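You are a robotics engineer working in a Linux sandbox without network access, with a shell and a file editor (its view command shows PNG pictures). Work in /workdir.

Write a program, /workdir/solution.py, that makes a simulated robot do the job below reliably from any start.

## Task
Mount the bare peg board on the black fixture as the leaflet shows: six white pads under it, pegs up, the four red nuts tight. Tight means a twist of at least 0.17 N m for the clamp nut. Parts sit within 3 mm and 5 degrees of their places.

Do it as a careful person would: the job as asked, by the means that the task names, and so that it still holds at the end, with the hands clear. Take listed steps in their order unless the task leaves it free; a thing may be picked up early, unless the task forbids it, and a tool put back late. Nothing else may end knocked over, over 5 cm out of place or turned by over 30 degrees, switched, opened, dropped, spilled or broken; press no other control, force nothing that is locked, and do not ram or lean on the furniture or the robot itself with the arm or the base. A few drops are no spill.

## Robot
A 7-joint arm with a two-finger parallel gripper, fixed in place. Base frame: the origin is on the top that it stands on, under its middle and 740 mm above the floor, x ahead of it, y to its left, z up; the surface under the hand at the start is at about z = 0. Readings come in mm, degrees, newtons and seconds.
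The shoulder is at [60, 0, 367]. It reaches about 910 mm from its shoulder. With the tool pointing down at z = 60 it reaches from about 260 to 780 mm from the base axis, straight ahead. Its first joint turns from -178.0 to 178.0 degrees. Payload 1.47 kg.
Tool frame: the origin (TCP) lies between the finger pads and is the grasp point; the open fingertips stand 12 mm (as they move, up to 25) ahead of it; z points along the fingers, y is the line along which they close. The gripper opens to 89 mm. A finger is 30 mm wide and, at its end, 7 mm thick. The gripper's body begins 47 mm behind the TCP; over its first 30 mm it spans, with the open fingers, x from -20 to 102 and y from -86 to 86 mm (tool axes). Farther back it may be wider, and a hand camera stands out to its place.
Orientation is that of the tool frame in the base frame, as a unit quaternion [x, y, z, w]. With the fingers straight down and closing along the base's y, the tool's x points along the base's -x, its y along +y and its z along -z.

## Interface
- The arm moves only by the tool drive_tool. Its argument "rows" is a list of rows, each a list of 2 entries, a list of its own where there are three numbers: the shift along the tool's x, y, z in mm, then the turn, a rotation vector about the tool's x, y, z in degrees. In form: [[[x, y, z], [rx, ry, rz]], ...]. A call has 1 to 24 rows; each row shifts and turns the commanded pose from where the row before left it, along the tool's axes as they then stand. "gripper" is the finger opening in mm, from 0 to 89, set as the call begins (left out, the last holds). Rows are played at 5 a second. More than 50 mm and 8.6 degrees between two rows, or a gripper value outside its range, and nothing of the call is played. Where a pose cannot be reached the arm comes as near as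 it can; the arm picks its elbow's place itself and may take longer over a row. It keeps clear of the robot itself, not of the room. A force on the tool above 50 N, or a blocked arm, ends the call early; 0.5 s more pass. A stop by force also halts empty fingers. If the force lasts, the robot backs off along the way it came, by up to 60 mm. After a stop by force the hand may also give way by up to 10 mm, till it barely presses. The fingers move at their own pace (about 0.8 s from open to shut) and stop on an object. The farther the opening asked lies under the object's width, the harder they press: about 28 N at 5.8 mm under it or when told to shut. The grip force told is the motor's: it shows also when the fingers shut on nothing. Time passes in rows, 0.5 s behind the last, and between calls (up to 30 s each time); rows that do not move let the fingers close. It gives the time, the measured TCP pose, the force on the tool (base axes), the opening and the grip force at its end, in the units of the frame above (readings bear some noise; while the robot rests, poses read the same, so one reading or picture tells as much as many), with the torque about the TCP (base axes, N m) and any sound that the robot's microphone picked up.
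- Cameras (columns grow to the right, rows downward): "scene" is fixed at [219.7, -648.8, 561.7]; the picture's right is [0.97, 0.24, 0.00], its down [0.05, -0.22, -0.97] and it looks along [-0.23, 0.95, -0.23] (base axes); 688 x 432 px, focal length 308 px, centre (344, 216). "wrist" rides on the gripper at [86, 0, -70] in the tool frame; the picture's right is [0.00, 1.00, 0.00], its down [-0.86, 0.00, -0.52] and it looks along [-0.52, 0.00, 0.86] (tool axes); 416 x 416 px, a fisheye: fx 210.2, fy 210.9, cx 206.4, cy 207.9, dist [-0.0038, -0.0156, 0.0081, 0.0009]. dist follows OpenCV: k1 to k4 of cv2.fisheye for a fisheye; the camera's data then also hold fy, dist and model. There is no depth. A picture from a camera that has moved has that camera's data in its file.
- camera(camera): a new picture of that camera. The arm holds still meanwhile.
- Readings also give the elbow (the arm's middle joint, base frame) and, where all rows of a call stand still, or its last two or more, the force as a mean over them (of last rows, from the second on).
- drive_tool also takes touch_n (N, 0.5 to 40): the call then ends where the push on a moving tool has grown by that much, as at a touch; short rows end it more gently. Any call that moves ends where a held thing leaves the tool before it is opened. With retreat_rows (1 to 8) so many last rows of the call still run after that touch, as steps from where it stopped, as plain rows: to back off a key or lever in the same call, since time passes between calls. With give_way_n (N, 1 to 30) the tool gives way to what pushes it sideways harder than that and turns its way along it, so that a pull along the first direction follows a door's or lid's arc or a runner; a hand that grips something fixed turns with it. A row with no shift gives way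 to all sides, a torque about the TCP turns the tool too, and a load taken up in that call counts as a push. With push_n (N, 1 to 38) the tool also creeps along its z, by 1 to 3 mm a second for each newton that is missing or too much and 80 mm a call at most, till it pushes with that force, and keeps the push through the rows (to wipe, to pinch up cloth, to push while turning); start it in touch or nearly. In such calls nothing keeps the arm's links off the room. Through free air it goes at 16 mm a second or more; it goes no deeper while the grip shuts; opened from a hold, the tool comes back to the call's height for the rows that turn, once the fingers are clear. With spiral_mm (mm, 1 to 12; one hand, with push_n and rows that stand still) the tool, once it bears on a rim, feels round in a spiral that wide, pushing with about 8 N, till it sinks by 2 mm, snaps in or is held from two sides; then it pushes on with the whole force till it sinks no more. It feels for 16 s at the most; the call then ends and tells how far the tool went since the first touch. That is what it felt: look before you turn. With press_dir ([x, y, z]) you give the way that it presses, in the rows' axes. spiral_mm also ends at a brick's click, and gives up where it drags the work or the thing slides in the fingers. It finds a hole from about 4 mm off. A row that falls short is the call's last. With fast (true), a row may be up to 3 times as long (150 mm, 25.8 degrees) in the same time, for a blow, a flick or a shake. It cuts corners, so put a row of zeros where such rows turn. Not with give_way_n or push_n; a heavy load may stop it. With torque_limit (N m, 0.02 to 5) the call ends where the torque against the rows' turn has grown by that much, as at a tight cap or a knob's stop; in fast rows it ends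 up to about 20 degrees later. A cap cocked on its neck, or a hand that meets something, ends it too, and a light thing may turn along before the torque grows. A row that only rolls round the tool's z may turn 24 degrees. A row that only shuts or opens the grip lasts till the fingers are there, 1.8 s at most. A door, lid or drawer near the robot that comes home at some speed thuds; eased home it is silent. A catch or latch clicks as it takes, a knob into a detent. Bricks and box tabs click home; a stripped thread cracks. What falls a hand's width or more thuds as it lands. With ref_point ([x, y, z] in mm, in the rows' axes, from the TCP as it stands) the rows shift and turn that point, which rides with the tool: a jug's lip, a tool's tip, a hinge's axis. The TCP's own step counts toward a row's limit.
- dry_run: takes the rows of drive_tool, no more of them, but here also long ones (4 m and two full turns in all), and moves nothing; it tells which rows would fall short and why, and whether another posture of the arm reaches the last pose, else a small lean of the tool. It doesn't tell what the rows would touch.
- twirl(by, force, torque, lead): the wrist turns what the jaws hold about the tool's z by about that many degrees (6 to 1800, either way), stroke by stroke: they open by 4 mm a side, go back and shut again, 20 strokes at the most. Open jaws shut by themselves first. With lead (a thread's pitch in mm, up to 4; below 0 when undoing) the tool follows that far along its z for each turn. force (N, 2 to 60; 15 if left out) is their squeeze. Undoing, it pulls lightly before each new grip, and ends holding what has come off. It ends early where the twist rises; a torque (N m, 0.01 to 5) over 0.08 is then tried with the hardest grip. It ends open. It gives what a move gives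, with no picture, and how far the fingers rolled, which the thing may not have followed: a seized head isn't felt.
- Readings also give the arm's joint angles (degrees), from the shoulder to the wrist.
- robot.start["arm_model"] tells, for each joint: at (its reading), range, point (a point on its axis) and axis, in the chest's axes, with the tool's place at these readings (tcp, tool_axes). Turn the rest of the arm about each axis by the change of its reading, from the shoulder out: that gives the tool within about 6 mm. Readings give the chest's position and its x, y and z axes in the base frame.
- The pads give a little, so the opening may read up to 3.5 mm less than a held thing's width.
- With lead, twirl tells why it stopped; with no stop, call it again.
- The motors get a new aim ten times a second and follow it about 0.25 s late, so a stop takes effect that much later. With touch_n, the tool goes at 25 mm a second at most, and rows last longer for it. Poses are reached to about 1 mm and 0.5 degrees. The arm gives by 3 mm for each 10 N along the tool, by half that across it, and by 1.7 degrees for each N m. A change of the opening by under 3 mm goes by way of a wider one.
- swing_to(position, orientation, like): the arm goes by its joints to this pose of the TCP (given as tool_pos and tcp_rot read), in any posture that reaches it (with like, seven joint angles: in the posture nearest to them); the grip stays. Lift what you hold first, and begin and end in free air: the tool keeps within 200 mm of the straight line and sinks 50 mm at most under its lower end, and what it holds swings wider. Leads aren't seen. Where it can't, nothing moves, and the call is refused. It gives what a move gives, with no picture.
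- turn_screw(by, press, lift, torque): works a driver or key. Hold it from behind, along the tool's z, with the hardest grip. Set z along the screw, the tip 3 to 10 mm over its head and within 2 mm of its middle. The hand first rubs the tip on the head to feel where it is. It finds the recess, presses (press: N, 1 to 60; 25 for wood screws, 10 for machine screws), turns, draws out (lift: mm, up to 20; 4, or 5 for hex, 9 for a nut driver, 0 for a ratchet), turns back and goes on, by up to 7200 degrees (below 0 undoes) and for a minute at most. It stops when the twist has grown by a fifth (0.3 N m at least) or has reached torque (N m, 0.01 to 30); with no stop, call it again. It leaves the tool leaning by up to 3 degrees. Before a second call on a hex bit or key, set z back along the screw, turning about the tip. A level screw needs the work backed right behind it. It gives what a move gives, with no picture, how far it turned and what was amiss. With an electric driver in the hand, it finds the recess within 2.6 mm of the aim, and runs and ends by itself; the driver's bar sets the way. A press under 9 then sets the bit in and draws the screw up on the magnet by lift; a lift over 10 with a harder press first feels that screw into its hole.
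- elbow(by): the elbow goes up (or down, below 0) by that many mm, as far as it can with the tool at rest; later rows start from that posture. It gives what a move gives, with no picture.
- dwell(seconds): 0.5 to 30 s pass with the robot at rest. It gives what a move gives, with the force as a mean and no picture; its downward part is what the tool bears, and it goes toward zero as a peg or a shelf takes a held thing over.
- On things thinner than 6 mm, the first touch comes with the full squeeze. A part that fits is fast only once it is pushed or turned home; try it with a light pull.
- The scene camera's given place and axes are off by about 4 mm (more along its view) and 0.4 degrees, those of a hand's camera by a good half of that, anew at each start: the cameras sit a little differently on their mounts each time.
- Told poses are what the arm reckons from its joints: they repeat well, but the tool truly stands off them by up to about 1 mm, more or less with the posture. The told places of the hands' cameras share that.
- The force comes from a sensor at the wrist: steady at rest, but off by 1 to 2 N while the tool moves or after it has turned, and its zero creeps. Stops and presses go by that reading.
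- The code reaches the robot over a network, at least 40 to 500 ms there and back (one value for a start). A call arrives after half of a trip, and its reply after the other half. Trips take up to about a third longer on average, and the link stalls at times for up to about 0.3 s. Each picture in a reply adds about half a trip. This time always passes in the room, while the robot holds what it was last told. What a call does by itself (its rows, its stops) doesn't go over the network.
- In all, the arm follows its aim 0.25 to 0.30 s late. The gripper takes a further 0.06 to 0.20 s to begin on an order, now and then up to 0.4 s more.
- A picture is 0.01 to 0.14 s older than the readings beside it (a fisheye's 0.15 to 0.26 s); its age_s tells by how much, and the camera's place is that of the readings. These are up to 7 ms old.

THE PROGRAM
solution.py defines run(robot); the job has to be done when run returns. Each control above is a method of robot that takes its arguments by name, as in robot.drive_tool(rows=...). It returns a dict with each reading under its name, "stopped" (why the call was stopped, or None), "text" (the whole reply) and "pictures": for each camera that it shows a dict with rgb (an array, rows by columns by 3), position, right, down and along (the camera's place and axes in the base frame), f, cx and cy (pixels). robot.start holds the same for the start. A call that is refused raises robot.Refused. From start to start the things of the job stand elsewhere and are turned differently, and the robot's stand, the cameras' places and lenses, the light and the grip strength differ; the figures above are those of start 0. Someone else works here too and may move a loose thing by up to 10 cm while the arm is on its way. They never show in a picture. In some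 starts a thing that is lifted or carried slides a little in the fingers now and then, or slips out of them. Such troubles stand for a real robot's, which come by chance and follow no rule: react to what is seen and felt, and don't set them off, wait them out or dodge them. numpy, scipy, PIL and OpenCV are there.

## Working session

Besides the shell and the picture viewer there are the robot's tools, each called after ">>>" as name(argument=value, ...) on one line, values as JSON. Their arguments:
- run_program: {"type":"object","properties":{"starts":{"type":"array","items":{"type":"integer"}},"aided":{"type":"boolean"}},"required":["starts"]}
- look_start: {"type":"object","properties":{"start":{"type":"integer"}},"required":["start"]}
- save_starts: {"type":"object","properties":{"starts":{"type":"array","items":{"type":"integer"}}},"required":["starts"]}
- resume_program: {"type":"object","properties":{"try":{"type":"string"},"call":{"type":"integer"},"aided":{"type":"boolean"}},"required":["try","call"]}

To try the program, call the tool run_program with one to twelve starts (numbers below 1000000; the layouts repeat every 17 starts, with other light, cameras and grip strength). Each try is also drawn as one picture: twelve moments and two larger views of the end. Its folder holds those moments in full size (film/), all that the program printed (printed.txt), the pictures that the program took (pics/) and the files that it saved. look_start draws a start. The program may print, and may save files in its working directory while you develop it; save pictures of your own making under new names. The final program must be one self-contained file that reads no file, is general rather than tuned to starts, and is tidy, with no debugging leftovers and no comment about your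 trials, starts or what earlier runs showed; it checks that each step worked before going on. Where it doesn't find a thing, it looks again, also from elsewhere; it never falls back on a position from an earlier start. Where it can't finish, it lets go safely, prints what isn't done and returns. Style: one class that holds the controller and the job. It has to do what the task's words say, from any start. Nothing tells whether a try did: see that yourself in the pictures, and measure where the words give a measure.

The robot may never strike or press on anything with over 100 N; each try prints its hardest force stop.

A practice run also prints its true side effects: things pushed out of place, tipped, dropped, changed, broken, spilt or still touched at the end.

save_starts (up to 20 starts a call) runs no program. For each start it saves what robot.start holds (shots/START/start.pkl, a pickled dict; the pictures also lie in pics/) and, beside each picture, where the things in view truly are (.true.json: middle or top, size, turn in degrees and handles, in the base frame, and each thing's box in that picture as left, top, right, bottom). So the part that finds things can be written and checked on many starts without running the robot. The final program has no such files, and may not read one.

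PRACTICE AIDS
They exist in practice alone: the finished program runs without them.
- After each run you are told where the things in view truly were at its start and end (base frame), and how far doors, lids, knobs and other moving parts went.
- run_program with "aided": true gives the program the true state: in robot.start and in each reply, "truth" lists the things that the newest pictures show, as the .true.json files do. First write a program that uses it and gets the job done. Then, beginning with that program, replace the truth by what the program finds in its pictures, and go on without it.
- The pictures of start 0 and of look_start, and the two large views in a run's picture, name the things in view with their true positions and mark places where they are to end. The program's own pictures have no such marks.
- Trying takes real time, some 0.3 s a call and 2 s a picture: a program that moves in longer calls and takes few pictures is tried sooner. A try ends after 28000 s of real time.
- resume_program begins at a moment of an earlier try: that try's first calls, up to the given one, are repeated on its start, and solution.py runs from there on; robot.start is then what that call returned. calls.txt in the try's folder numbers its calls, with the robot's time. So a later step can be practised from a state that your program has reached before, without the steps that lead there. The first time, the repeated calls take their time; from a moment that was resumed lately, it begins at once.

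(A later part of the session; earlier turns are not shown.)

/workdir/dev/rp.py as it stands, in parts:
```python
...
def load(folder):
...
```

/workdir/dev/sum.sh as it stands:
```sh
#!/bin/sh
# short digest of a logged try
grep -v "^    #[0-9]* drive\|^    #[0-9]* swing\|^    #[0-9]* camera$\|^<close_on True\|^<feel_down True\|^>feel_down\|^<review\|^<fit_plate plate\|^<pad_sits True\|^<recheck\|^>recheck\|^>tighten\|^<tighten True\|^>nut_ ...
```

```bash
cd /workdir; sed -n 860,1332p dev/prog.py
```

```text
        for view in views:
            self.aim(view, self.mount)
            self.note(view)
        self.chart()

    def find_board(self, views):
        """Look closely at each dark block with table all round it until the board's pattern shows over one."""
        points = grid(np.r_[self.plate.centre[:2], 0.8 * BLOCK[2]], np.eye(3), (520, 520), 4)
        scores = []
        for view in views:
            pixels = project(view, points)
            dark = (view.pale > 0.12) & (view.grey < 0.75 * view.level)
            valid, dark, table = (sample(mask * view.valid, pixels) for mask in (1, dark, view.table))
            scores.append(ring_mean(dark, 0, 45, 4) * ring_mean(table, 100, 125, 4)
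                          / np.maximum(ring_mean(valid, 100, 125, 4), 0.6))
        score = np.max(scores, 0) * (distance(points, self.fittings()) > 90)
        for _ in range(3):
            centre = np.r_[points[peak(score)][:2], FACE_ON_BLOCK]
            score[length(points - centre) < 100] = 0
            if self.view_board(Record(centre=centre, axes=np.eye(3))):
                self.block = solid(self.board.centre, yaw_of(self.board.axes), np.add(BLOCK, 2), 0, BLOCK[2])
                return
        raise RuntimeError("the board is not to be seen")

    # Loose parts

    def in_view(self, kind, point):
        """The part near a point that the camera has seen from where it stands now, if any."""
        fresh = [part for part in self.loose if part.kind is kind and part.view.reply is self.reply]
        return next((part for part in fresh if near(part.foot, point)), None)

    def votes(self, view, kind):
        """Per pixel: 1 for this kind's colour, -1 for any other, 0 where the hand or a known part of it shows."""
        votes = np.float32(view.valid * (2 * colour_of(view, kind) - 1))
        mounted = [self.at(place, PLATE[2] + 7) for place in self.pads] if kind is PAD else [
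            self.at(place, FACE_SEATED + 8) for place in self.nuts]
        for middle in mounted + [part.middle for part in self.loose if part.kind is kind]:
            cv2.fillConvexPoly(votes, silhouette(view, middle, UP, (kind.radius + 2, kind.height + 3)), 0, shift=3)
        return votes

    def inspect(self, kind, point, axis=UP):
        """Look round a point for parts of this kind, also for one that is tipped over or off the table.

        Of the two ends of a tipped part, the one nearer to axis counts as its top.
        """
        if not self.stand_before(self.ground(point), (200, 250)):
            return
        view = self.look()
        if self.in_view(kind, point):
            return
        points = self.ground(grid(point, np.eye(3), (130, 130), 2)) + 10 * UP
        strays = [middle for middle in blobs(view, self.votes(view, kind) > 0, points, kind.grip / 2 - 1.5)
                  if self.charted(self.clutter[1], middle) > 15 and not any(near(middle, d) for d in self.decoys)]
        for guess in strays[:2]:
            views = [self.look() for shift in circle(3) * 60 if self.stand_before(guess + shift, (150, 190, 230))]
            if len(views) < 2 or any(near(part.foot, guess) for part in self.loose):
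                continue
            middle, top, score = fit_cylinder(views, [self.votes(view, kind) for view in views], guess, kind.bulk)
            foot = self.ground(middle)
            if score < 0.12 or not 2 < middle[2] - foot[2] < 32:
                self.decoys.append(guess)
                continue
            top = top if top @ (axis + 0.2 * UP) > 0 else -top
            self.enter(Record(kind=kind, foot=foot, middle=middle, axis=top, yaw=None, range=190, close=True,
                              view=views[-1], body=post(foot, kind.radius + 2, 0, middle[2] + kind.radius)))
            return

    def grasps(self, part):
        """The best few ways to grip a part so that it can be set upright, as (cost, stance, opening)."""
        kind, tipped = part.kind, abs(part.axis[2]) < 0.95
        if tipped:
            headings, skews = np.degrees(np.arctan2(part.axis[1], part.axis[0])) + np.array([0, 180]), (0, -15, 15)
        elif kind is PAD and part.yaw is not None:
            headings, skews = part.yaw + kind.headings, (0, -10, 10, -20, 20)
        else:
            headings, skews = range(0, 360, 15), (0,)
        options = np.array(list(product(headings, skews, (0, 12, -12, 22, -22, 32, -32, 42, -40, 52))), float)
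        stances = np.zeros((len(options), 6))
        stances[:, 3], stances[:, 4] = options[:, 0] + options[:, 1], options[:, 2]
        axes, tip, lean = axes_of(stances), fingertip(kind.grip), np.radians(options[:, 2])
        righted, tilt = righting(part.axis @ axes)
        shift = 8 * np.sign(lean) * (np.abs(righted - options[:, 2]) > 60)
        ahead = tip * np.sin(lean) - 15 * np.clip(options[:, 2] / 35, -1, 1) * np.cos(lean) + shift
        stances[:, :2] = part.middle[:2] - ahead[:, None] * unit(axes[:, :2, 0])
        floor = max(part.foot[2], part.middle[2] - (kind.radius if tipped else kind.height / 2))
        stances[:, 2] = floor + np.where(lean, 2, kind.tip_height) + tip * np.cos(lean) + 15 * np.abs(np.sin(lean))
        hovers = backed(stances, 45)
        change = np.abs(wrap(stances[:, 3] - self.stance[3]))
        away = length(hovers[:, :3] - self.position) + change / 2 + np.abs(stances[:, 4] - self.stance[4])
        cost = (np.maximum(strain(stances), strain(hovers)) / 20 + away / 100 - 15 * (away < 12) + 3 * tilt
                + 40 * (lean != 0) + np.abs(options[:, 2]) / 2 + 4 * np.abs(options[:, 1])
                - 1000 * (part.axis is not UP))
        missed = [stance for foot, stance in self.misses if near(foot, part.foot)]
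        for stance in missed:
            cost += 45 * (length(wrap(stances[:, 3:] - stance[3:])) < 25)
        usable = np.flatnonzero(np.isfinite(cost) & (len(missed) < 6))
        found = []
        for spare in (14, 8) if len(usable) else ():
            opening = spare + (2 * kind.radius if part.yaw is None else kind.grip)
            gap = np.min([self.clearance(backed(stances[usable], back), opening, part) for back in (0, 15, 30, 45)], 0)
            found += [(cost[k] - 2 * min(free, 7) - spare, stances[k], opening)
                      for k, free in zip(usable, gap) if free > 0]
        return sorted(found, key=lambda grasp: grasp[0])[:3]

    def plans(self, kind):
        plans = [(*grasp, part) for part in self.loose if part.kind is kind for grasp in self.grasps(part)]
        return sorted(plans, key=lambda plan: plan[0])

    def search(self, kind):
        """Look over what is not yet searched, then closely over all the table, until a part can be gripped."""
        for closely in (False, True):
            for _ in range(24):
                room = self.unseen & (self.clutter[1] > 15) & (distance(self.cells + 70 * UP, self.fittings()) > 0)
                if room.sum() < 30:
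                    break
                away = length(self.cells - self.plate.centre) + length(self.cells - self.position) / 2
                target = self.cells[peak(cv2.blur(np.float32(room), (25, 25)) * room * np.exp(-away / 200))]
                self.unseen &= length(self.cells - target) > 50
                roomy = self.cells[self.clutter[1] > 100]
                lookout = roomy[length(roomy - target).argmin()]
                if closely:
                    self.inspect(kind, lookout)
                elif self.stand_before(self.ground(lookout), (200, 250)):
                    self.look()
                if self.plans(kind):
                    return
            self.unseen, self.decoys = length(self.cells - self.plate.centre) < 450, []
        raise RuntimeError(f"no {kind.name} is to be found within reach")

    def last_look(self, part, stance, opening):
        """See a part from close by just before it is gripped; return that sighting, if any."""
        if part.view.reply is not self.reply or not part.close:
            if part.yaw is None:
                self.forget(part.foot)
                self.inspect(part.kind, part.foot, part.axis)
            elif (self.travel(backed(stance, 45), opening, stance) if -15 < stance[4] < 35 and part.axis is UP
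                  and not any(near(foot, part.foot) for foot, _ in self.misses)
                  else self.stand_before(part.foot + 50 * unit((part.foot - SHOULDER) * [1, 1, 0]), (150, 175))):
                self.look()
        return self.in_view(part.kind, part.foot)

    def pick(self, kind):
        """Grip the handiest loose part, or search for one; remember a try that fails."""
        plans = self.plans(kind)
        if not plans:
            return self.search(kind)
        _, stance, opening, part = plans[0]
        seen = self.last_look(part, stance, opening)
        for _, stance, opening in self.grasps(seen)[:2] if seen else ():
            if self.travel(backed(stance, 45), opening, stance):
                if self.close_on(seen, stance, opening):
                    self.misses = [miss for miss in self.misses if not near(miss[0], part.foot)]
                    return self.forget(seen.foot)
                break
            self.misses.append((part.foot, stance))
        self.misses.append((part.foot, stance))
        self.forget(part.foot)
        self.astray = Record(point=part.foot, axis=part.axis)

    def close_on(self, part, stance, opening):
        """Go down round a part and shut the fingers; tell whether they hold it by its flanks."""
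        kind = part.kind
        if self.follow([stance], 3, touch_n=5):
            self.grip(0)
            if kind.grip - 1.5 < self.width < 2 * kind.radius + 1.5:
                middle, axis = (part.middle - self.position) @ self.axes * [1, 0, 1], part.axis @ self.axes
                ready = part.axis is UP and not stance[4] and self.width < kind.square
                rim = middle + circle(8) * (kind.radius - 6)
                balls = np.c_[rim, np.full(8, 7.5)] if ready else np.r_[middle, kind.radius + 1][None]
                self.held = Record(kind=kind, grip=kind.grip, middle=middle, axis=axis, ready=ready, balls=balls)
                return True
        self.release(opening)
        return False

    def held_slide(self):
        """How far the held part has slid toward the fingertips, judged by its bore; None if that is too far."""
        kind = self.held.kind
        expected = self.position + self.axes @ (self.held.middle - (kind.hole - kind.height / 2) * UP)
        centre, contrast = dark_hole(self.snap(), expected, self.axes, 7)
        sound = self.held and contrast > 0.25 and length(centre - expected) < 3.5
        return (centre - expected) @ self.axes[:, 0] if sound else None

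    def set_aside(self):
        """Put the held part down on a free spot, as near to upright as the hand can lean."""
        held, spots = self.held, self.cells[::5, ::5].reshape(-1, 3)
        opening = 2 * held.kind.radius + 10
        room = np.minimum(self.charted(self.clutter[0], spots), distance(spots + 10 * UP, self.solids()))
        reach = length(spots[:, :2] - SHOULDER[:2])
        good = (room > 40) & (reach > 300) & (reach < 640)
        spots, room = spots[good], room[good]
        lean, tilt = righting(held.axis)
        rest = np.abs([np.sin(np.radians(tilt)), np.cos(np.radians(tilt))]) @ [held.kind.radius, held.kind.height / 2]
        order = np.argsort(length(spots - self.position) - 6 * np.minimum(room, 75))[:60:3]
        for spot, twist in product(spots[order], (wrap(self.stance[3] - azimuth(self.stance)), 0, 50, -50, 100, -100)):
            stance = np.r_[spot[:2], rest, azimuth(spot) + twist, lean, 0]
            axes = axes_of(stance)
            stance[:3] -= axes @ held.middle
            stance[2] = max(stance[2], 15 * abs(axes[2, 0]) - fingertip(held.grip) * axes[2, 2])
            above = shifted(stance, 25 * UP)
            if strain(stance) < 140 and self.clearance(stance[None], opening, load=False) > 4:
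                if self.travel(above, onward=stance):
                    self.go_to_height(stance[2] - 5, 1.4, touch_n=3)
                    if self.held and self.position[2] < stance[2] + 10:
                        self.release(opening)
                        self.astray = Record(point=spot, axis=axes @ held.axis)
                if not self.held:
                    return
        raise RuntimeError(f"there is no room to put a {held.kind.name} down")

    def fetch(self, kind):
        """End with a part of this kind held upright and square."""
        for _ in range(40):
            if self.astray:
                astray, self.astray = self.astray, None
                self.inverted = [astray.point] if astray.axis[2] < -0.5 else []
                if self.width < kind.grip:
                    self.release(kind.grip + 14)
                self.inspect(kind, astray.point, astray.axis)
                self.doubt(astray.point)
            elif not self.held:
                self.pick(kind)
            elif self.held.ready:
                return
            else:
                self.set_aside()
        raise RuntimeError(f"no {kind.name} could be gripped")

    def stance_on(self, kind, place, height):
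        """The upright stance over a post whose heading leaves most room and suits the wrist."""
        point = self.at(place, height)
        stances = np.array([[*point, self.plate.yaw + heading, 0, 0] for heading in kind.headings])
        room = np.minimum(self.clearance(stances, kind.grip + 12, load=False), 1)
        cost = np.abs(wrap(stances[:, 3] - azimuth(point) - kind.twist)) + strain(stances) / 100 - 50 * room
        return stances[cost.argmin()]

    def feel_down(self, kind, stance):
        """Lower the held part to a stance, feeling round for the bore where it catches; tell whether it is down.

        A nut that slides past the start of the thread is upside down.
        """
        self.go_to_height(stance[2] - 6, 1.4, touch_n=6)
        for _ in range(3):
            if self.held and self.position[2] > stance[2] + kind.slack:
                if not self.read(self.robot.drive_tool(rows=[STILL] * 3, push_n=8, spiral_mm=4)):
                    self.settle()
        if self.held and kind is NUT and self.position[2] < stance[2] - kind.slack:
            self.held.axis = -self.held.axis
        return self.held and abs(self.position[2] - stance[2]) < kind.slack and near(self.position, stance[:3])

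    def thread_on(self, kind, place):
        """Fetch a part and slide it down a pin or stud."""
        top = PIN_TOP if place in PINS else STUD_TOP
        for _ in range(6):
            self.fetch(kind)
            stance = self.stance_on(kind, place, kind.seat + self.held.middle[2] + kind.height / 2)
            stance = shifted(stance, -self.held.middle[0] * axes_of(stance)[:, 0])
            above = shifted(stance, (top - kind.seat + 10) * UP)
            slide = self.held_slide() if self.travel(above, onward=stance) else None
            if slide is not None:
                if self.go_to_height(above[2] + slide - 4, 10) and self.feel_down(kind, shifted(stance, slide * UP)):
                    return
                self.go_to_height(above[2], 6)
            if self.held:
                self.held.ready = False
        raise RuntimeError(f"a {kind.name} does not go on")

    # The steps of the leaflet

    def overview(self, span=200):
        if not self.stand_before(self.plate.centre, (span, span + 40), 0):
            raise RuntimeError("there is no way to look at the fixture")
        return self.look()

    def pad_sits(self, view, place):
        """Whether a pad is at this place with its flats turned as the leaflet shows."""
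        centre = self.at(place, PLATE[2] + 10)
        top, around = (np.median(sample(view.grey, project(view, centre + circle(24) * r))) for r in (13.5, 23))
        return top > 1.6 * around and abs(wrap(hexagon(view, centre)[0] - self.plate.yaw, 60)) < 3.5

    def mount_pads(self):
        """Mount the middle pads, then the corner pads; one that does not sit is taken off and mounted again."""
        for places in (PINS, PINS + STUDS):
            for _ in range(8):
                for place in [place for place in places if place not in self.pads]:
                    self.thread_on(PAD, place)
                    self.pads.append(place)
                    self.release(PAD.grip + 12)
                view = self.overview()
                amiss = [place for place in self.pads if not self.pad_sits(view, place)]
                if not amiss:
                    break
                self.pads.remove(amiss[0])
                self.astray = Record(point=self.at(amiss[0], 0), axis=UP)
            else:
                raise RuntimeError("the pads do not sit as the leaflet shows")

    def locate_board(self, view, guess, reach):
        """Measure the board's pose, searching ever wider round a guess; tell whether it shows."""
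        searches = [((0,), (0,), range(-6, 7, 2)), ((0,), (0,), range(-90, 90, 3)),
                    ((0, -20, -40), (0, -8, 8), range(-30, 31, 4))]
        for lifts, tilts, turns in searches[1:] if reach > 20 else searches[:1]:
            matches = [match_board(view, guess.centre + lift * UP, guess.axes @ turn((roll, pitch, 0)) @ spin(yaw), reach)
                       for lift, roll, pitch, yaw in product(lifts, tilts, tilts, turns)]
            matches.sort(key=lambda match: -match[0])
            board = max((fit_board(view, *match[1:]) for match in matches[:len(matches) // 40 + 1]),
                        key=lambda fit: fit.score)
            if board.score > 0.42:
                self.board = board
                return True
        return False

    def view_board(self, guess):
        """Look for the board near a guess from several sides; return the view that shows it, if any."""
        for span, twist in ((190, 0), (230, 60), (230, -60)):
            if self.stand_before(guess.centre, (span, span + 40, span + 80), twist):
                view = self.snap()
                if self.locate_board(view, guess, 120):
                    return view
        return None

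    def recheck_board(self):
        view = self.view_board(self.board)
        if view is None:
            raise RuntimeError("the board is not to be seen")
        return view

    def board_seat(self, view):
        """The board's pose on the pads, judged by the plate's outline in the same view where that shows."""
        plate = self.fit_plate([view], (4, 3), False)
        if plate is None or length(plate.centre - self.plate.centre) > 3 or abs(plate.yaw - self.plate.yaw) > 1.2:
            plate = self.plate
        yaw = yaw_of(self.board.axes)
        return Record(centre=np.r_[plate.centre[:2], FACE_SEATED], axes=spin(yaw + wrap(plate.yaw - yaw, 180)))

    def board_sits(self, view):
        seat = self.board_seat(view)
        corners = grid(0, np.eye(3), (84, 56), 56).reshape(-1, 3)
        errors = self.board.centre - seat.centre + corners @ (self.board.axes - seat.axes).T
        return length(errors[:, :2]).max() < 3 and np.abs(errors[:, 2]).max() < 2.5

    @staticmethod
    def board_grasp(board, side):
        """The stance that dips a corner of each leaning finger into two holes of an outer row."""
        frame = board.axes @ spin(side)
        axes = frame @ axes_of(np.array([0, 0, 0, 0, 25.0, 0]))
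        corner = board.centre + frame @ [-5.7 - (56 if side % 180 else 84), 0, -2.5]
        return stance_of(corner - axes @ [-15, 0, fingertip(BOARD_GRIP)], axes)

    def grip_board(self, seat):
        """Take the board by the side from which the arm can best carry it; tell whether it is held."""
        def effort(side):
            ends = [shifted(self.board_grasp(board, side), 12 * UP) for board in (self.board, seat)]
            way = between(*ends, 20)
            return strain(way).max() + 40 * (side % 180 > 0) + 1000 * (self.clearance(way, 44).min() < 1)

        for side in sorted(range(0, 360, 90), key=effort)[:2]:
            stance = self.board_grasp(self.board, side)
            onward = between(shifted(stance, 12 * UP), self.board_grasp(seat, side), 60)
            if effort(side) < 1000 and self.travel(shifted(stance, 30 * UP), 44, onward=onward):
                break
        else:
            raise RuntimeError("the board is out of reach")
        before = self.board.centre
        if not self.locate_board(self.snap(), self.board, 12) or length(self.board.centre - before) > 8:
            return False
        stance, normal = self.board_grasp(self.board, side), self.board.axes[:, 2]
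        self.follow([shifted(stance, 5 * normal)], 10)
        self.follow([shifted(stance, -9 * normal)], 0.62, touch_n=1)
        if (stance[:3] - self.position) @ normal > 1.5:
            self.grip(0)
            if abs(self.width - BOARD_GRIP) < 2.5:
                points = grid(self.board.centre - 2 * UP, self.board.axes, (108, 81), 27).reshape(-1, 3)
                balls = np.c_[(points - self.position) @ self.axes, np.full(len(points), 3)]
                self.held = Record(kind=None, grip=self.width, balls=balls)
                return True
        self.drop_board()
        return False

    def drop_board(self):
        self.held = self.astray = None
        self.grip(44)
        self.go_to_height(self.position[2] + 30, 5)

    def carry_board(self, goal, pace, **options):
        """Move the held board to a pose, keeping track of where it is; tell whether it arrived."""
        offset, relative = (self.board.centre - self.position) @ self.axes, self.axes.T @ self.board.axes
        axes = goal.axes @ relative.T
        stance = stance_of(goal.centre - axes @ offset, axes)
        arrived = self.follow([stance], pace, **options)
        self.board = Record(centre=self.position + self.axes @ offset, axes=self.axes @ relative)
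        return arrived and self.held is not None

    def set_board(self, seat):
        """Lift the held board, carry it over the studs, line it up by sight and lower it on to the pads."""
        def over(board, height):
            return Record(centre=np.r_[board.centre[:2], height], axes=spin(yaw_of(board.axes)))

        near = length(self.board.centre[:2] - seat.centre[:2]) < 6
        height = self.board.centre[2] + 6 if near else FACE_ON_BLOCK + 14
        if not (self.carry_board(over(self.board, height), 2) and self.carry_board(over(seat, height), 12)):
            return
        for height in (min(height, STUD_TOP + 10), FACE_SEATED + 9):
            view = self.snap()
            if not (self.held and self.locate_board(view, self.board, 9)):
                return
            seat = self.board_seat(view)
            if not (self.carry_board(over(seat, self.board.centre[2]), 3)
                    and self.carry_board(over(seat, height), 1.5, touch_n=3)):
                return
        self.carry_board(over(seat, FACE_SEATED - 4), 0.7, touch_n=3)

    def mount_board(self):
        self.recheck_board()
        self.traces.append(self.decks()[-1])
        for _ in range(6):
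            yaw = yaw_of(self.board.axes)
            seat = Record(centre=self.at((0, 0), FACE_SEATED), axes=spin(yaw + wrap(self.plate.yaw - yaw, 180)))
            if self.grip_board(seat):
                self.set_board(seat)
                if self.held:
                    self.go_to_height(self.position[2] - 60, 1, touch_n=2)
                self.drop_board()
            if self.board_sits(self.recheck_board()):
                return
        raise RuntimeError("the board does not seat on the pads")

    def tighten(self):
        """Run the held nut down its stud, the fingertips clear of the pegs; tell whether the twist stopped it."""
        self.held, bottom = None, NUT.seat
        self.grip(NUT.grip + 10)
        for _ in range(4):
            self.go_to_height(max(bottom, FACE_SEATED) + 7 + fingertip(NUT.grip), 2, touch_n=3)
            stopped = self.read(self.robot.twirl(by=1200, force=15, torque=NUT_TORQUE, lead=THREAD_PITCH))
            if "rose to the torque" in (stopped or ""):
                return True
            bottom -= THREAD_PITCH * self.reply["fingers rolled"] / 360
        return False

    def nut_is_down(self):
        """Feel with shut fingers whether the top of the nut under them is as low as on a clamped board."""
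        self.grip(0)
        top = FACE_SEATED + NUT.height + fingertip(0)
        self.go_to_height(top + 9, 12)
        self.go_to_height(top - 4, 0.8, touch_n=2)
        error = self.position[2] - top
        self.release(WIDE)
        return abs(error) < 2.5

    def mount_nuts(self):
        for place in STUDS:
            for _ in range(3):
                self.thread_on(NUT, place)
                tight = self.tighten()
                self.release(NUT.grip + 14)
                if tight:
                    break
                self.astray = Record(point=self.position, axis=UP)
            self.nuts.append(place)
            if not (tight and self.nut_is_down()):
                raise RuntimeError("a nut does not clamp the board")

    def check_result(self):
        view = self.recheck_board()
        if not self.board_sits(view):
            raise RuntimeError("the board has left its seat")
        for place in STUDS:
            top = self.at(place, FACE_SEATED + NUT.height) + circle(16) * 8
            if np.median(sample(view.red, project(view, top))) < 0.45:
                raise RuntimeError("a nut is missing")


def run(robot):
    PegBoardJob(robot).run()
```

```bash
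cd /workdir; sed -n 300,360p runs/025_start13/printed.txt | cut -c1-420; cat dev/log.py
```

```text
    #264 drive 4  t=701.3 p=[390.2, -99.1, 102.3] w=88.3 g=0.2 F=[-0.2, 0.2, 0.1] j=[35, 12, -47, 154, 26, 20, 111]   
<nut_is_down True 
>thread_on nut (-84, 56)
>pick nut
>search nut
    #266 drive 15 {'gripper': 89} t=705.1 p=[245.2, 175.8, 115.6] w=88.3 g=0.1 F=[0.1, 1.2, 2.1] j=[70, -8, -25, 168, -31, 26, 137]   
    #268 camera
<look view 
    #270 drive 24 {'gripper': 89} t=712.0 p=[337.6, -58.1, 110.4] w=88.3 g=0.0 F=[-0.5, 1.1, 1.7] j=[21, -5, -37, 168, -28, 14, 80]   
    #271 drive 11 {'gripper': 89} t=714.8 p=[273.1, -110.5, 160.9] w=88.3 g=0.0 F=[-0.3, 0.8, 0.3] j=[2, -26, -28, 170, -32, 42, 137]   
    #273 camera
<look view n(251,-275) n(173,-273)
>pick nut
    #275 drive 13 {'gripper': 37.4} t=720.1 p=[251.4, -274.9, 75.5] w=37.1 g=0.0 F=[-0.4, 0.9, 2.1] j=[-18, 15, -30, 154, 33, 14, -19]   
    #277 camera
<look view n(173,-273) n(251,-275)
    #279 drive 2 {'gripper': 37.4} t=722.5 p=[250.8, -275.2, 75.5] w=37.1 g=0.1 F=[-0.9, 0.7, 1.8] j=[-18, 15, -30, 154, 33, 14, -19]   
>close_on nut@[ 251.3 -275.4    0. ] [ 251.3 -275.4   30.4  300.     0.     0. ] 37.4
    #280 drive 17 {'touch_n': 5} t=726.4 p=[251.1, -275.7, 31.3] w=37.1 g=0.2 F=[0.3, 0.0, 0.1] j=[-32, 25, -13, 150, 48, 8, -32]   
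    #281 drive 5 {'gripper': 0} t=728.2 p=[251.1, -275.7, 31.3] w=23.0 g=23.7 F=[0.4, 0.1, 0.2] j=[-32, 25, -14, 150, 48, 8, -32]   
<close_on True 
    #283 drive 21  t=733.1 p=[310.6, -19.6, 80.1] w=23.0 g=23.8 F=[0.2, 0.5, 0.8] j=[14, 2, -17, 172, 4, 6, -42]   
    #285 camera
<held_slide -1.0 
    #286 drive 2  t=735.0 p=[311.0, -19.7, 74.9] w=23.0 g=23.9 F=[0.4, 0.3, 0.3] j=[13, 4, -14, 172, 10, 5, -46]   
>feel_down nut [310.7 -20.   62.8 395.    0.    0. ]
    #287 drive 14 {'touch_n': 6} t=737.4 p=[310.7, -20.1, 64.0] w=23.0 g=24.0 F=[0.8, 0.5, -0.5] j=[6, 8, -5, 171, 19, 2, -53] stopped in row 9: the force on the tool changed by as much as was asked; the commanded pos  
<feel_down True 
>tighten
    #288 drive 5 {'gripper': 33.4} t=739.2 p=[310.7, -20.1, 64.0] w=33.6 g=0.0 F=[0.3, 0.2, 0.0] j=[6, 8, -5, 171, 19, 2, -53]   
    #289 drive 2 {'touch_n': 3} t=740.2 p=[310.7, -20.1, 64.0] w=33.6 g=0.1 F=[-0.1, -0.1, 0.0] j=[6, 8, -5, 171, 19, 2, -53]   
    #290 twirl 0 {'by': 1200, 'force': 15, 'torque': 0.25, 'lead': 1.0} t=768.9 p=[311.4, -19.8, 62.0] w=23.0 g=23.8 F=[-0.8, -1.8, -1.7] j=[48, 13, -36, 165, 63, 9, 154] the force on the tool passed its limit at 50 N (the readings are from after the stop); the commanded pose is now the measured one 560.0 
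    #291 drive 2 {'touch_n': 3} t=770.0 p=[311.4, -19.8, 62.0] w=23.0 g=23.7 F=[-0.7, 0.2, 1.5] j=[48, 13, -36, 165, 63, 9, 154] stopped in row 2: the force on the tool changed by as much as was asked; the commanded pos  
    #292 twirl 0 {'by': 1200, 'force': 15, 'torque': 0.25, 'lead': 1.0} t=838.4 p=[310.9, -20.0, 59.1] w=35.5 g=0.0 F=[0.0, -0.3, -0.1] j=[41, 13, -30, 165, 63, 8, 164]  1090.0 
    #293 drive 2 {'touch_n': 3} t=839.4 p=[310.5, -19.9, 60.0] w=35.5 g=0.1 F=[0.4, 0.3, -0.1] j=[42, 13, -30, 165, 62, 8, 165]   
    #294 twirl 0 {'by': 1200, 'force': 15, 'torque': 0.25, 'lead': 1.0} t=884.0 p=[311.5, -19.4, 63.5] w=35.5 g=0.0 F=[-0.7, 1.4, 2.4] j=[22, 9, -14, 168, 46, 5, 83] the twist at the wrist rose to the torque asked for 495.0 
<tighten True 
    #295 drive 5 {'gripper': 37.4} t=886.1 p=[311.5, -19.4, 63.4] w=37.8 g=0.2 F=[-0.7, 1.5, 2.4] j=[22, 9, -14, 168, 46, 5, 83]   
    #296 drive 4  t=887.5 p=[311.3, -20.4, 98.4] w=37.8 g=0.1 F=[-0.5, 0.9, 2.6] j=[30, -6, -40, 172, -12, 13, 123]   
>nut_is_down
    #297 drive 5 {'gripper': 0} t=889.7 p=[311.4, -20.3, 98.4] w=0.0 g=19.7 F=[-0.3, 0.9, 2.4] j=[30, -6, -40, 172, -12, 13, 123]   
    #298 drive 3  t=891.1 p=[312.2, -20.2, 75.3] w=0.0 g=19.5 F=[-0.2, 1.2, 2.6] j=[37, 5, -33, 170, 33, 7, 92]   
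    #299 drive 18 {'touch_n': 2} t=894.1 p=[311.5, -19.7, 67.1] w=0.0 g=19.7 F=[-0.7, -0.1, 3.1] j=[31, 8, -24, 168, 46, 6, 83] stopped in row 12: the force on the tool changed by as much as was asked; the commanded po  
    #300 drive 5 {'gripper': 89} t=896.7 p=[311.4, -19.9, 66.9] w=89.0 g=0.1 F=[-0.4, -0.3, 0.4] j=[31, 8, -24, 168, 45, 6, 84]   
    #301 drive 4  t=898.1 p=[311.5, -20.6, 102.2] w=89.0 g=0.0 F=[0.0, 0.1, 0.3] j=[36, -8, -48, 172, -20, 15, 129]   
<nut_is_down True 
>thread_on nut (84, -56)
>pick nut
    #303 drive 8 {'gripper': 37.4} t=901.1 p=[172.6, -273.4, 75.3] w=37.1 g=0.1 F=[-0.2, 0.1, -0.5] j=[63, -12, -141, 161, -40, 12, 96]   
    #305 camera
<look view n(173,-274)
    #307 drive 2 {'gripper': 37.4} t=903.3 p=[173.4, -274.1, 75.5] w=37.1 g=0.0 F=[-0.4, 0.1, -0.5] j=[63, -12, -141, 161, -40, 12, 96]   
>close_on nut@[ 172.9 -273.7    0. ] [ 172.9 -273.7   30.4  225.     0.     0. ] 37.4
    #308 drive 17 {'touch_n': 5} t=907.3 p=[172.6, -273.8, 30.4] w=37.1 g=0.1 F=[0.2, 0.0, 0.4] j=[71, -26, -154, 153, -76, 12, 125]   
    #309 drive 5 {'gripper': 0} t=909.1 p=[172.6, -273.8, 30.4] w=24.0 g=24.4 F=[0.2, 0.1, 0.6] j=[71, -26, -154, 153, -76, 12, 125]   
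<close_on True 
    #311 drive 24  t=914.6 p=[415.8, -61.4, 85.1] w=24.0 g=24.1 F=[0.0, 0.6, 2.2] j=[95, -39, -114, 145, -67, 38, 35]   
    #312 drive 11  t=917.4 p=[508.7, 19.4, 79.3] w=24.0 g=24.2 F=[-0.1, 0.9, 2.1] j=[118, -53, -116, 127, -70, 50, 3]   
    #314 camera
<held_slide -1.2 
    #315 drive 2  t=919.3 p=[508.9, 19.0, 74.0] w=24.0 g=23.6 F=[0.3, 0.6, 2.1] j=[118, -54, -117, 127, -70, 50, 4]   


# ---- development log (not part of the final program) ----
import pickle, time as _time, traceback
np.set_printoptions(precision=1, suppress=True, linewidth=220)
_LOG = []
class _Proxy:
    def __init__(s, r): s.r = r; s.start = r.start; s.Refused = r.Refused; s.n = 0; s.truth = r.start.get('truth'); _LOG.append(('start', None, r.start))
    def __getattr__(s, name):
        def call(**k):
            s.n += 1
            try: o = getattr(s.r, name)(**k)
            except s.r.Refused as x:
                print(f'    #{s.n} {name} REFUSED {x}'); _LOG.append((name, k, 'refused')); raise
            _LOG.append((name, k, o)); s.truth = o.get('truth') or s.truth
            opt = {a: b for a, b in k.items() if a not in ('rows', 'position', 'orientation', 'like')}
            if name == 'dry_run':
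                if 'would fall short' in o: print(f'    #{s.n} dry_run short', str(o['would fall short'])[:200])
            elif name == 'camera': print(f'    #{s.n} camera', *[f"{t['name'][-3:]}{t['centre']} yaw {t['yaw']} TILT {t['tilt']}" for t in o.get('truth') or [] if t.get('tilt', 0) > 2])
            elif o['stopped'] or name != 'drive_tool' or len(k['rows']) > 1:
                print(f"    #{s.n} {name[:5]} {len(k.get('rows', []))} {opt or ''} t={o['time']} p={o['tool_pos']} w={o['width']} g={o['grip_force']} F={o['ft_force']} j={np.round(o['joint angles']).astype(int).tolist()} {str(o['stopped'] or '')[:(400 if name == 'twirl' else 90)]} {o.get('fingers rolled', '')} {o.get('sound', '')}")
            return o
        return call
def _short(v):
    if isinstance(v, Record):
        if hasattr(v, 'picture'): return 'view'
        if hasattr(v, 'name'): return v.name
        if hasattr(v, 'foot'): return f'{v.kind.name}@{v.foot}'
        if hasattr(v, 'yaw'): return f'plate {v.centre} {v.yaw:.2f} mount {v.mount[:3]} {np.round(v.mount[3:]*10)}'
        if hasattr(v, 'axes'): return f'board {v.centre} {Rotation.from_matrix(v.axes).as_euler("ZYX", degrees=True)} {getattr(v, "score", 0):.2f}'
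    if isinstance(v, list): return f'[{len(v)}]'
    if isinstance(v, np.ndarray) and v.size > 6: return '[..]'
    if isinstance(v, float): return f'{v:.1f}'
    return str(v)
def _trace(name, after=None):
    f = getattr(PegBoardJob, name)
    def g(self, *a, **k):
        if name not in ('pad_error', 'fit_plate', 'held_slide', 'locate_board', 'board_sits', 'look', 'review', 'pad_sits'): print(f'>{name}', *map(_short, a))
        r = f(self, *a, **k)
        if r is not None or after or name in ('held_slide', 'pad_error', 'fit_plate'): print(f'<{name}', _short(r), after(self) if after else '')
        return r
    setattr(PegBoardJob, name, g)
def _loose(j): return ' '.join(f'{p.kind.name[0]}({p.foot[0]:.0f},{p.foot[1]:.0f}{"," + str(int(p.foot[2])) if p.foot[2] else ""}{"" if p.axis is UP else " AXIS" + str(np.round(p.axis * 10)) + " z%.0f" % p.middle[2]})' for p in j.loose)
for _n in ('fit_plate', 'search', 'close_on', 'held_slide', 'set_aside', 'thread_on', 'pad_error', 'inspect', 'feel_down', 'nut_is_down', 'pad_sits', 'board_sits', 'grip_board', 'set_board', 'tighten', 'unwind', 'pick', 'leave', 'recheck_board', 'settle'):
    if hasattr(PegBoardJob, _n): _trace(_n)
_fc = fit_cylinder
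def fit_cylinder(views, votes, guess, bulk):
    r = _fc(views, votes, guess, bulk); print('  fit_cylinder', guess, '->', r[0], np.round(r[1] * 100), round(r[2], 2)); return r
_trace('locate_board', lambda j: _short(j.board)); _trace('look', _loose); _trace('review', _loose)
_travel = PegBoardJob.travel
def _tr(self, goal, *a, **k):
    r = _travel(self, goal, *a, **k)
    if not r: print('  travel FAILED', goal)
    return r
PegBoardJob.travel = _tr
def run(robot):
    t = _time.time()
    try: PegBoardJob(_Proxy(robot)).run()
    except Exception: print('CRASH', traceback.format_exc())
    print('real seconds', round(_time.time() - t))
    pickle.dump(_LOG, open('log.pkl', 'wb'))
```

```bash
cd /workdir; cat > dev/tw.py <<'E'
import pickle, glob, numpy as np, sys
for f in sorted(glob.glob('runs/*/log.pkl')):
    if len(sys.argv)>1 and not any(a in f for a in sys.argv[1:]): continue
    try: log = pickle.load(open(f,'rb'))
    except Exception as e: print(f, e); continue
    prev=None
    for n,(name,k,o) in enumerate(log):
        if name=='twirl' and isinstance(o,dict):
            p=np.array(o['tool_pos']); 
            print(f[5:-8], n, 'r=%.0f'%np.hypot(p[0]-60,p[1]), np.round(prev['joint angles']).astype(int).tolist(), '->', np.round(o['joint angles']).astype(int).tolist(), o.get('fingers rolled'), 'dt=%.0f'%(o['time']-prev['time']), (o['stopped'] or '')[:45])
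        if isinstance(o,dict) and 'joint angles' in o: prev=o
E
python dev/tw.py | awk '{split($3,a,"="); if (a[2]<330 || /passed/) print}'; python - <<'E'
import pickle
log = pickle.load(open('/workdir/runs/025_start13/log.pkl','rb'))
print(log[290][2]['text']); print(log[292][2]['text'])
E
```

```text
025_start13 290 r=252 [6, 8, -5, 171, 19, 2, -53] -> [48, 13, -36, 165, 63, 9, 154] 560.0 dt=29 the force on the tool passed its limit at 50 
025_start13 292 r=252 [48, 13, -36, 165, 63, 9, 154] -> [41, 13, -30, 165, 63, 8, 164] 1090.0 dt=68 
025_start13 294 r=252 [42, 13, -30, 165, 62, 8, 165] -> [22, 9, -14, 168, 46, 5, 83] 495.0 dt=45 the twist at the wrist rose to the torque ask
025_start6 271 r=317 [-26, 14, 6, 159, -9, 8, -36] -> [37, 22, -42, 154, 58, 16, 166] 1150.0 dt=65 
025_start6 273 r=317 [37, 22, -42, 154, 58, 16, 166] -> [39, 24, -44, 153, 60, 19, 165] 900.0 dt=60 
025_start6 275 r=316 [39, 24, -44, 153, 60, 19, 164] -> [21, 19, -29, 156, 45, 12, 87] 145.0 dt=25 the twist at the wrist rose to the torque ask
time: 768.9
tool_pos: [311.4, -19.8, 62.0]
tcp_rot: [0.209, 0.978, 0.001, -0.003]
ft_force: [-0.8, -1.8, -1.7]
moment: [0.32, 0.12, -0.04]
width: 23.0
grip_force: 23.8
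joint angles: [47.9, 13.3, -36.0, 165.4, 62.8, 8.9, 154.2]
elbow: [156.1, 59.9, 641.9]
chest position: [-0.1, -0.0, 367.0]
chest axes: [[1.0, 0.0, 0.0], [0.0, 1.0, 0.0], [0.0, 0.0, 1.0]]
stops so far: 1, the hardest at 50 N
stopped: the force on the tool passed its limit at 50 N (the readings are from after the stop); the commanded pose is now the measured one
fingers rolled: 560.0
strokes: 4
time: 838.4
tool_pos: [310.9, -20.0, 59.1]
tcp_rot: [0.302, 0.953, 0.004, -0.005]
ft_force: [0.0, -0.3, -0.1]
mean force: [0.19, -0.29, -1.09]
moment: [0.04, 0.0, 0.0]
width: 35.5
grip_force: 0.0
joint angles: [41.2, 13.2, -29.9, 165.1, 63.3, 8.1, 164.0]
elbow: [161.2, 54.0, 641.9]
chest position: [-0.1, -0.0, 367.0]
chest axes: [[1.0, 0.0, 0.0], [0.0, 1.0, 0.0], [0.0, 0.0, 1.0]]
stops so far: 1, the hardest at 50 N
fingers rolled: 1090.0
strokes: 7
```

```bash
cd /workdir; for s in 13 17 2 6; do echo "== $s"; sh dev/sum.sh runs/025_start$s 130 | grep -v "twirl\|^<held_slide\|^<look view\|^>close_on\|^>thread_on\|^<fit_plate" | head -60; done; ls runs | tail -8; ls runs/025_start13 | head -20
```

```text
== 13
<locate_board True board [ 214.8 -194.6   46.9] [45.  -0.2  0.2] 0.86
>unwind
>set_aside
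>inspect pad [329.6 158.    0. ] [-0. -0.  1.]
>unwind
<locate_board True board [ 215.4 -194.3   47.3] [45.  -0.1 -0.2] 0.96
>grip_board board [409.6  -0.4  26. ] [45.  0.  0.] 0.00
<locate_board True board [ 215.3 -194.7   47.3] [45.  -0.2  0.2] 0.88
<grip_board True 
>set_board board [409.6  -0.4  26. ] [45.  0.  0.] 0.00
<locate_board True board [410.1  -0.6  61.4] [44.9 -0.4 -0.1] 0.93
<locate_board True board [409.5   0.4  48.6] [44.9  0.   0.3] 0.99
<locate_board True board [409.1  -0.   25.7] [44.9 -0.  -0.2] 1.07
<board_sits True 
>unwind
<nut_is_down True 
<nut_is_down True 
>search nut
<nut_is_down True 
<nut_is_down True 
>unwind
<locate_board True board [409.5   0.3  26.5] [44.9 -0.2 -0.2] 0.97
<board_sits True 
The board is mounted and its four nuts are tight.
>leave
real seconds 1060
== 17
>unwind
<locate_board True board [735.5 239.   47. ] [-0.1 -0.1  0.2] 0.76
>search pad
>set_aside
>inspect pad [240.4 244.    0. ] [-0.  0.  1.]
<locate_board True board [735.5 238.9  46.9] [-0.1  0.1  0.1] 0.77
>grip_board board [460.3 239.4  26. ] [-0.1  0.   0. ] 0.00
<locate_board True board [735.6 238.9  47.3] [-0.   0.4  0.2] 0.71
<grip_board True 
>set_board board [460.3 239.4  26. ] [-0.1  0.   0. ] 0.00
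<locate_board True board [460.6 237.9  63. ] [-0.4  0.1  0. ] 0.82
<locate_board True board [459.7 240.4  49.3] [0.1 0.3 0. ] 0.87
<locate_board True board [460.5 239.8  25.7] [-0.2  0.1  0.1] 0.95
<board_sits True 
<nut_is_down True 
<nut_is_down True 
<nut_is_down True 
<nut_is_down True 
<locate_board True board [460.4 239.9  25.9] [-0.1  0.1  0.1] 0.85
<board_sits True 
The board is mounted and its four nuts are tight.
>leave
real seconds 999
== 2
>unwind
<locate_board True board [685.4 289.2  46.7] [-0.   0.1  0.1] 0.77
>inspect pad [325.9  60.7   0. ] [0. 0. 1.]
>set_aside
>inspect pad [351.2  90.3   0. ] [-0. -0.  1.]
>set_aside
>inspect pad [211.2 270.3   0. ] [ 0. -0.  1.]
<locate_board True board [685.5 289.5  47. ] [-0.   0.1  0.1] 0.77
>grip_board board [410.6 289.6  26. ] [-0.  0.  0.] 0.00
<locate_board True board [685.6 289.5  47.3] [-0.   0.2  0.2] 0.71
<grip_board True 
>set_board board [410.6 289.6  26. ] [-0.  0.  0.] 0.00
<locate_board True board [410.5 287.7  62.9] [ 0.1  0.4 -0.1] 0.81
<locate_board True board [410.2 289.6  49.3] [0.2 0.2 0. ] 0.87
<locate_board True board [409.6 289.   25.6] [ 0.2  0.1 -0.1] 1.02
<board_sits True 
<nut_is_down True 
<nut_is_down True 
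<nut_is_down True 
<nut_is_down True 
<locate_board True board [409.6 288.7  25.6] [ 0.2  0.1 -0. ] 0.94
<board_sits True 
The board is mounted and its four nuts are tight.
>leave
real seconds 1076
== 6
<locate_board True board [ 653.  -313.9   46. ] [-45.    0.1  -0.2] 0.81
>set_aside
>inspect pad [ 278.5 -240.1    0. ] [-0.  0.  1.]
>set_aside
>inspect pad [358.5  99.9   0. ] [0. 0. 1.]
>set_aside
>inspect pad [318.5 159.9   0. ] [-0.  0.  1.]
>set_aside
>inspect pad [358.5  59.9   0. ] [ 0. -0.  1.]
<locate_board True board [ 653.  -314.    46.4] [-45.1   0.   -0.2] 0.81
>grip_board board [ 458.3 -119.8   26. ] [-45.   0.   0.] 0.00
<locate_board True board [ 653.  -314.6   46.3] [-45.    0.2  -0.2] 0.75
<grip_board True 
>set_board board [ 458.3 -119.8   26. ] [-45.   0.   0.] 0.00
<locate_board True board [ 458.  -119.6   58. ] [-44.9   2.4  -0.1] 0.86
<locate_board True board [ 458.7 -120.2   49. ] [-44.9  -0.1  -0.1] 0.89
<locate_board True board [ 458.  -120.4   26.1] [-44.9  -0.1   0. ] 1.07
<board_sits True 
>unwind
<nut_is_down True 
<nut_is_down True 
<nut_is_down True 
<nut_is_down True 
<locate_board True board [ 457.4 -120.1   25.6] [-44.9   0.    0. ] 0.96
<board_sits True 
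The board is mounted and its four nuts are tight.
>leave
real seconds 1153
021_start22
022_start22
023_start22
024_start22
025_start13
025_start17
025_start2
025_start6
calls.txt
film
film.png
log.pkl
pics
printed.txt
solution.py
```

```bash
cd /workdir; cat > solution.py <<'E'
import numpy as np
def run(robot):
    def show(tag, o):
        print(tag, 't=%.1f'%o['time'], o['tool_pos'], 'w', o['width'], 'F', o['ft_force'], 'M', o['moment'], np.round(o['joint angles']).astype(int).tolist(), o.get('fingers rolled'), o.get('strokes'), (o['stopped'] or '')[:120])
        return o
    o = show('start', robot.start)
    o = show('back', robot.drive_tool(rows=[[[0,0,0],[0,0,-20]]]*2))
    for k in range(16):
        o = show('twirl', robot.twirl(by=180, force=15, torque=0.25, lead=1.0))
        if o['stopped']: print(o['text']); break
        back = o['fingers rolled']
        o = show('back', robot.drive_tool(rows=[[[0,0,0],[0,0,-back/8]]]*8))
E
grep -n "^28[5-9]\|^29[0-2]\| 28[5-9] \| 29[0-2] " runs/025_start13/calls.txt | head -12 | cut -c1-200; head -5 runs/025_start13/calls.txt | cut -c1-200
```

```text
285:285 733.9 s camera
286:286 735.0 s drive_tool
287:287 737.4 s drive_tool
288:288 739.2 s drive_tool
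289:289 740.2 s drive_tool
290:290 768.9 s twirl
291:291 770.0 s drive_tool
292:292 838.4 s twirl
1 2.2 s drive_tool
2 5.6 s swing_to
3 7.2 s drive_tool
4 8.0 s drive_tool
5 8.0 s camera
```

>>> resume_program(try="025_start13", call=289, aided=true)

```text
start 13: the program ran to its end; ended at 882 s after 26 calls; force stops 0; side effects: none; picture: runs/026_start13/film.png
truly, at the start (base frame, mm): spacer pad middle [292.0, 125.0, 7.0], turned -20.0 degrees; spacer pad middle [237.0, 15.0, 7.0], turned 165.0 degrees; spacer pad middle [457.0, 273.0, 7.0], turned -83.0 degrees; spacer pad middle [335.0, 199.0, 7.0], turned -172.0 degrees; spacer pad middle [526.0, 154.0, 7.0], turned 28.0 degrees; spacer pad middle [444.0, -132.0, 7.0], turned 0.0 degrees; bare peg board middle [216.0, -194.0, 47.0], turned -135.0 degrees; clamp nut middle [357.0, -171.0, 8.0], turned -111.0 degrees; clamp nut middle [587.0, 133.0, 8.0], turned -116.0 degrees; clamp nut middle [252.0, -275.0, 8.0], turned 146.0 degrees; clamp nut middle [173.0, -274.0, 8.0], turned 105.0 degrees; brown led block middle [633.0, 329.0, 13.0], turned -135.0 degrees
truly, at the end (base frame, mm): spacer pad middle [430.0, 19.0, 19.0], turned -15.0 degrees; spacer pad middle [509.0, 20.0, 19.0], turned 165.0 degrees; spacer pad middle [390.0, -99.0, 19.0], turned -135.0 degrees; spacer pad middle [391.0, -20.0, 19.0], turned 165.0 degrees; spacer pad middle [429.0, 99.0, 19.0], turned 45.0 degrees; spacer pad middle [311.0, -20.0, 19.0], turned -135.0 degrees; bare peg board middle [410.0, 0.0, 26.0], turned -135.0 degrees; clamp nut middle [430.0, 99.0, 34.0], turned -61.0 degrees; clamp nut middle [390.0, -99.0, 34.0], turned -125.0 degrees; clamp nut middle [311.0, -20.0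, 34.0], turned -143.0 degrees; clamp nut middle [173.0, -274.0, 8.0], turned 105.0 degrees; fixture leaflet middle [598.0, -181.0, 133.0], turned -136.0 degrees
10.3, -20.2, 64.0] w 35.5 F [-0.7, -0.7, -0.9] M [0.12, -0.09, 0.0] [-18, 8, 6, 170, -24, 2, -63] None None 
twirl t=803.5 [311.3, -19.6, 63.3] w 35.5 F [-0.4, -0.7, -1.1] M [0.11, -0.05, -0.01] [20, 9, -13, 169, 40, 3, 72] 180.0 2 
back t=805.7 [311.6, -19.8, 63.5] w 35.5 F [-0.6, -0.3, -0.6] M [0.05, -0.09, -0.01] [-16, 8, 4, 170, -26, 2, -61] None None 
twirl t=814.1 [311.1, -20.2, 62.9] w 35.5 F [0.0, -0.6, -1.1] M [0.09, 0.0, 0.0] [20, 9, -13, 169, 39, 3, 73] 180.0 2 
back t=816.8 [310.9, -19.9, 63.5] w 35.5 F [-0.3, -0.6, -1.3] M [0.08, -0.04, -0.01] [-19, 8, 6, 170, -26, 2, -61] None None 
twirl t=825.3 [311.4, -19.8, 63.1] w 35.5 F [-0.3, -0.5, -1.4] M [0.07, -0.04, -0.01] [21, 9, -14, 169, 36, 4, 75] 180.0 2 
back t=827.5 [310.9, -19.6, 63.2] w 35.5 F [-0.3, 0.0, -0.6] M [0.02, -0.04, -0.01] [-18, 8, 6, 170, -28, 2, -60] None None 
twirl t=835.9 [310.9, -20.1, 63.0] w 35.5 F [0.0, -0.4, -1.1] M [0.07, 0.0, -0.01] [18, 9, -12, 169, 37, 3, 74] 180.0 2 
back t=838.1 [311.2, -20.0, 62.7] w 35.5 F [-0.3, -0.3, -0.9] M [0.05, -0.05, -0.01] [-19, 8, 6, 170, -28, 2, -59] None None 
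twirl t=846.5 [310.9, -19.8, 62.3] w 35.5 F [-0.2, -0.8, -1.4] M [0.12, -0.03, -0.01] [18, 9, -11, 169, 37, 3, 74] 180.0 2 
back t=848.8 [311.0, -20.3, 62.3] w 35.5 F [-0.3, 0.1, -0.6] M [-0.03, -0.03, -0.01] [-20, 8, 8, 170, -29, 2, -59] None None 
twirl t=857.3 [311.0, -20.0, 63.0] w 35.2 F [-0.5, -0.6, -1.3] M [0.09, -0.08, -0.01] [19, 9, -13, 169, 35, 3, 76] 180.0 2 
back t=859.6 [311.4, -20.7, 62.6] w 35.2 F [-0.2, -0.2, -0.3] M [0.04, -0.04, 0.0] [-20, 8, 7, 170, -30, 2, -59] None None 
twirl t=868.0 [311.3, -19.9, 62.7] w 35.2 F [-0.1, -0.7, -1.4] M [0.11, -0.01, 0.0] [16, 9, -11, 169, 36, 3, 75] 180.0 2 
back t=870.2 [311.3, -19.8, 63.1] w 35.5 F [-0.3, 0.3, -0.4] M [-0.02, -0.06, -0.01] [-19, 8, 6, 170, -30, 2, -58] None None 
twirl t=881.9 [311.2, -19.8, 63.2] w 35.5 F [-0.5, -0.4, -0.1] M [0.07, -0.07, -0.02] [-16, 8, 5, 170, -24, 2, -46] 11.0 2 the twist at the wrist rose to the torque asked for
time: 881.9
tool_pos: [311.2, -19.8, 63.2]
tcp_rot: [0.875, 0.485, -0.002, 0.0]
ft_force: [-0.5, -0.4, -0.1]
mean force: [-0.51, -0.4, -0.22]
moment: [0.07, -0.07, -0.02]
width: 35.5
grip_force: 0.1
joint angles: [-16.5, 7.9, 5.1, 170.2, -23.9, 2.3, -45.6]
elbow: [150.1, -21.9, 650.0]
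chest position: [-0.1, -0.0, 367.0]
chest axes: [[1.0, 0.0, 0.0], [0.0, 1.0, 0.0], [0.0, 0.0, 1.0]]
fingers rolled: 11.0
strokes: 2
stopped: the twist at the wrist rose to the torque asked for
```

```bash
cd /workdir; head -8 runs/026_start13/printed.txt | cut -c1-200; cat > solution.py <<'E'
import numpy as np
def run(robot):
    def show(tag, o):
        print(tag, 't=%.1f'%o['time'], o['tool_pos'], 'w', o['width'], 'F', o['ft_force'], 'M', o['moment'], np.round(o['joint angles']).astype(int).tolist(), o.get('fingers rolled'), o.get('strokes'), (o['stopped'] or '')[:120])
        return o
    o = show('start', robot.start)
    o = show('back', robot.drive_tool(rows=[[[0,0,0],[0,0,-20]]]*2))
    for by in [170, 165, 160, 150, 150]+[160]*12:
        o = show('twirl', robot.twirl(by=by, force=15, torque=0.25, lead=1.0))
        if o['stopped']: print(o['text']); break
        back = o['fingers rolled']
        o = show('back', robot.drive_tool(rows=[[[0,0,0],[0,0,-back/8]]]*8))
E
python - <<'E'
import json,glob,numpy as np
for s in range(17):
    for f in sorted(glob.glob(f'/workdir/shots/{s}/pics/*.true.json'))[:1]:
        d=json.load(open(f)); 
        if s==0: print(str(d)[:1500])
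E
```

```text
start t=740.2 [311.0, -20.1, 64.1] w 33.6 F [-0.1, -0.1, 0.0] M [0.01, -0.02, 0.0] [6, 8, -5, 171, 19, 2, -53] None None 
back t=741.2 [310.6, -19.8, 64.0] w 33.6 F [-0.5, -0.2, -0.2] M [0.03, -0.07, 0.0] [-2, 7, -2, 171, 3, 1, -81] None None 
twirl t=749.6 [310.9, -19.8, 64.9] w 35.5 F [-0.2, -0.5, -1.2] M [0.09, -0.03, -0.01] [30, 9, -22, 168, 44, 5, 70] 180.0 2 
back t=751.9 [310.8, -20.2, 64.7] w 35.5 F [-0.1, -0.2, -0.8] M [0.03, -0.03, -0.01] [-12, 7, 3, 171, -13, 2, -70] None None 
twirl t=760.6 [310.9, -20.1, 65.4] w 35.5 F [-0.4, -0.4, -1.4] M [0.06, -0.07, 0.0] [28, 9, -21, 169, 42, 4, 71] 180.0 2 
back t=762.8 [310.9, -19.7, 65.6] w 35.5 F [-0.6, -0.1, -0.6] M [0.01, -0.1, 0.0] [-12, 7, 2, 171, -17, 2, -67] None None 
twirl t=771.3 [310.8, -20.4, 64.8] w 35.5 F [-0.5, -0.4, -1.4] M [0.07, -0.08, -0.01] [24, 9, -17, 169, 42, 4, 71] 180.0 2 
back t=773.5 [310.7, -20.2, 65.6] w 35.5 F [-0.7, -0.6, -0.4] M [0.08, -0.1, -0.01] [-15, 7, 5, 171, -19, 2, -66] None None 
{'time_s': 0.0, 'things': [{'name': 'spacer pad', 'centre': [263.0, 390.0, 7.0], 'size': [31.0, 36.0, 14.0], 'yaw': 59.0, 'tilt': 0, 'foot_top_z': [0.0, 14.0], 'box': [419, 302, 428, 310]}, {'name': 'spacer pad', 'centre': [311.0, 146.0, 7.0], 'size': [31.0, 36.0, 14.0], 'yaw': 0.0, 'tilt': 0, 'foot_top_z': [0.0, 14.0], 'box': [437, 346, 449, 358]}, {'name': 'spacer pad', 'centre': [381.0, 102.0, 7.0], 'size': [31.0, 36.0, 14.0], 'yaw': 65.0, 'tilt': 0, 'foot_top_z': [0.0, 14.0], 'box': [465, 360, 480, 374]}, {'name': 'spacer pad', 'centre': [155.0, 313.0, 7.0], 'size': [31.0, 36.0, 14.0], 'yaw': -146.0, 'tilt': 0, 'foot_top_z': [0.0, 14.0], 'box': [386, 309, 397, 318]}, {'name': 'spacer pad', 'centre': [191.0, 151.0, 7.0], 'size': [31.0, 36.0, 14.0], 'yaw': 157.0, 'tilt': 0, 'foot_top_z':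 [0.0, 14.0], 'box': [393, 339, 405, 350]}, {'name': 'spacer pad', 'centre': [226.0, 315.0, 7.0], 'size': [31.0, 36.0, 14.0], 'yaw': -106.0, 'tilt': 0, 'foot_top_z': [0.0, 14.0], 'box': [407, 311, 418, 320]}, {'name': 'bare peg board', 'centre': [735.0, 240.0, 47.0], 'size': [223.0, 167.0, 7.0], 'yaw': 0.0, 'tilt': 0, 'foot_top_z': [43.0, 50.0], 'box': [549, 319, 680, 369]}, {'name': 'clamp nut', 'centre': [324.0, 279.0, 8.0], 'size': [25.0, 25.0, 16.0], 'yaw': -112.0, 'tilt': 0, 'foot_top_z': [0.0, 16.0], 'box': [440, 320, 449, 329]}, {'name': 'clamp nut', 'centre': [471.0, 10.0, 8.0], 'size': [25.0, 25.0, 16.0], 'yaw': 145.0, 'tilt': 0, 'foot_top_z': [0.0, 16.0], 'box': [516, 393, 530, 408
```

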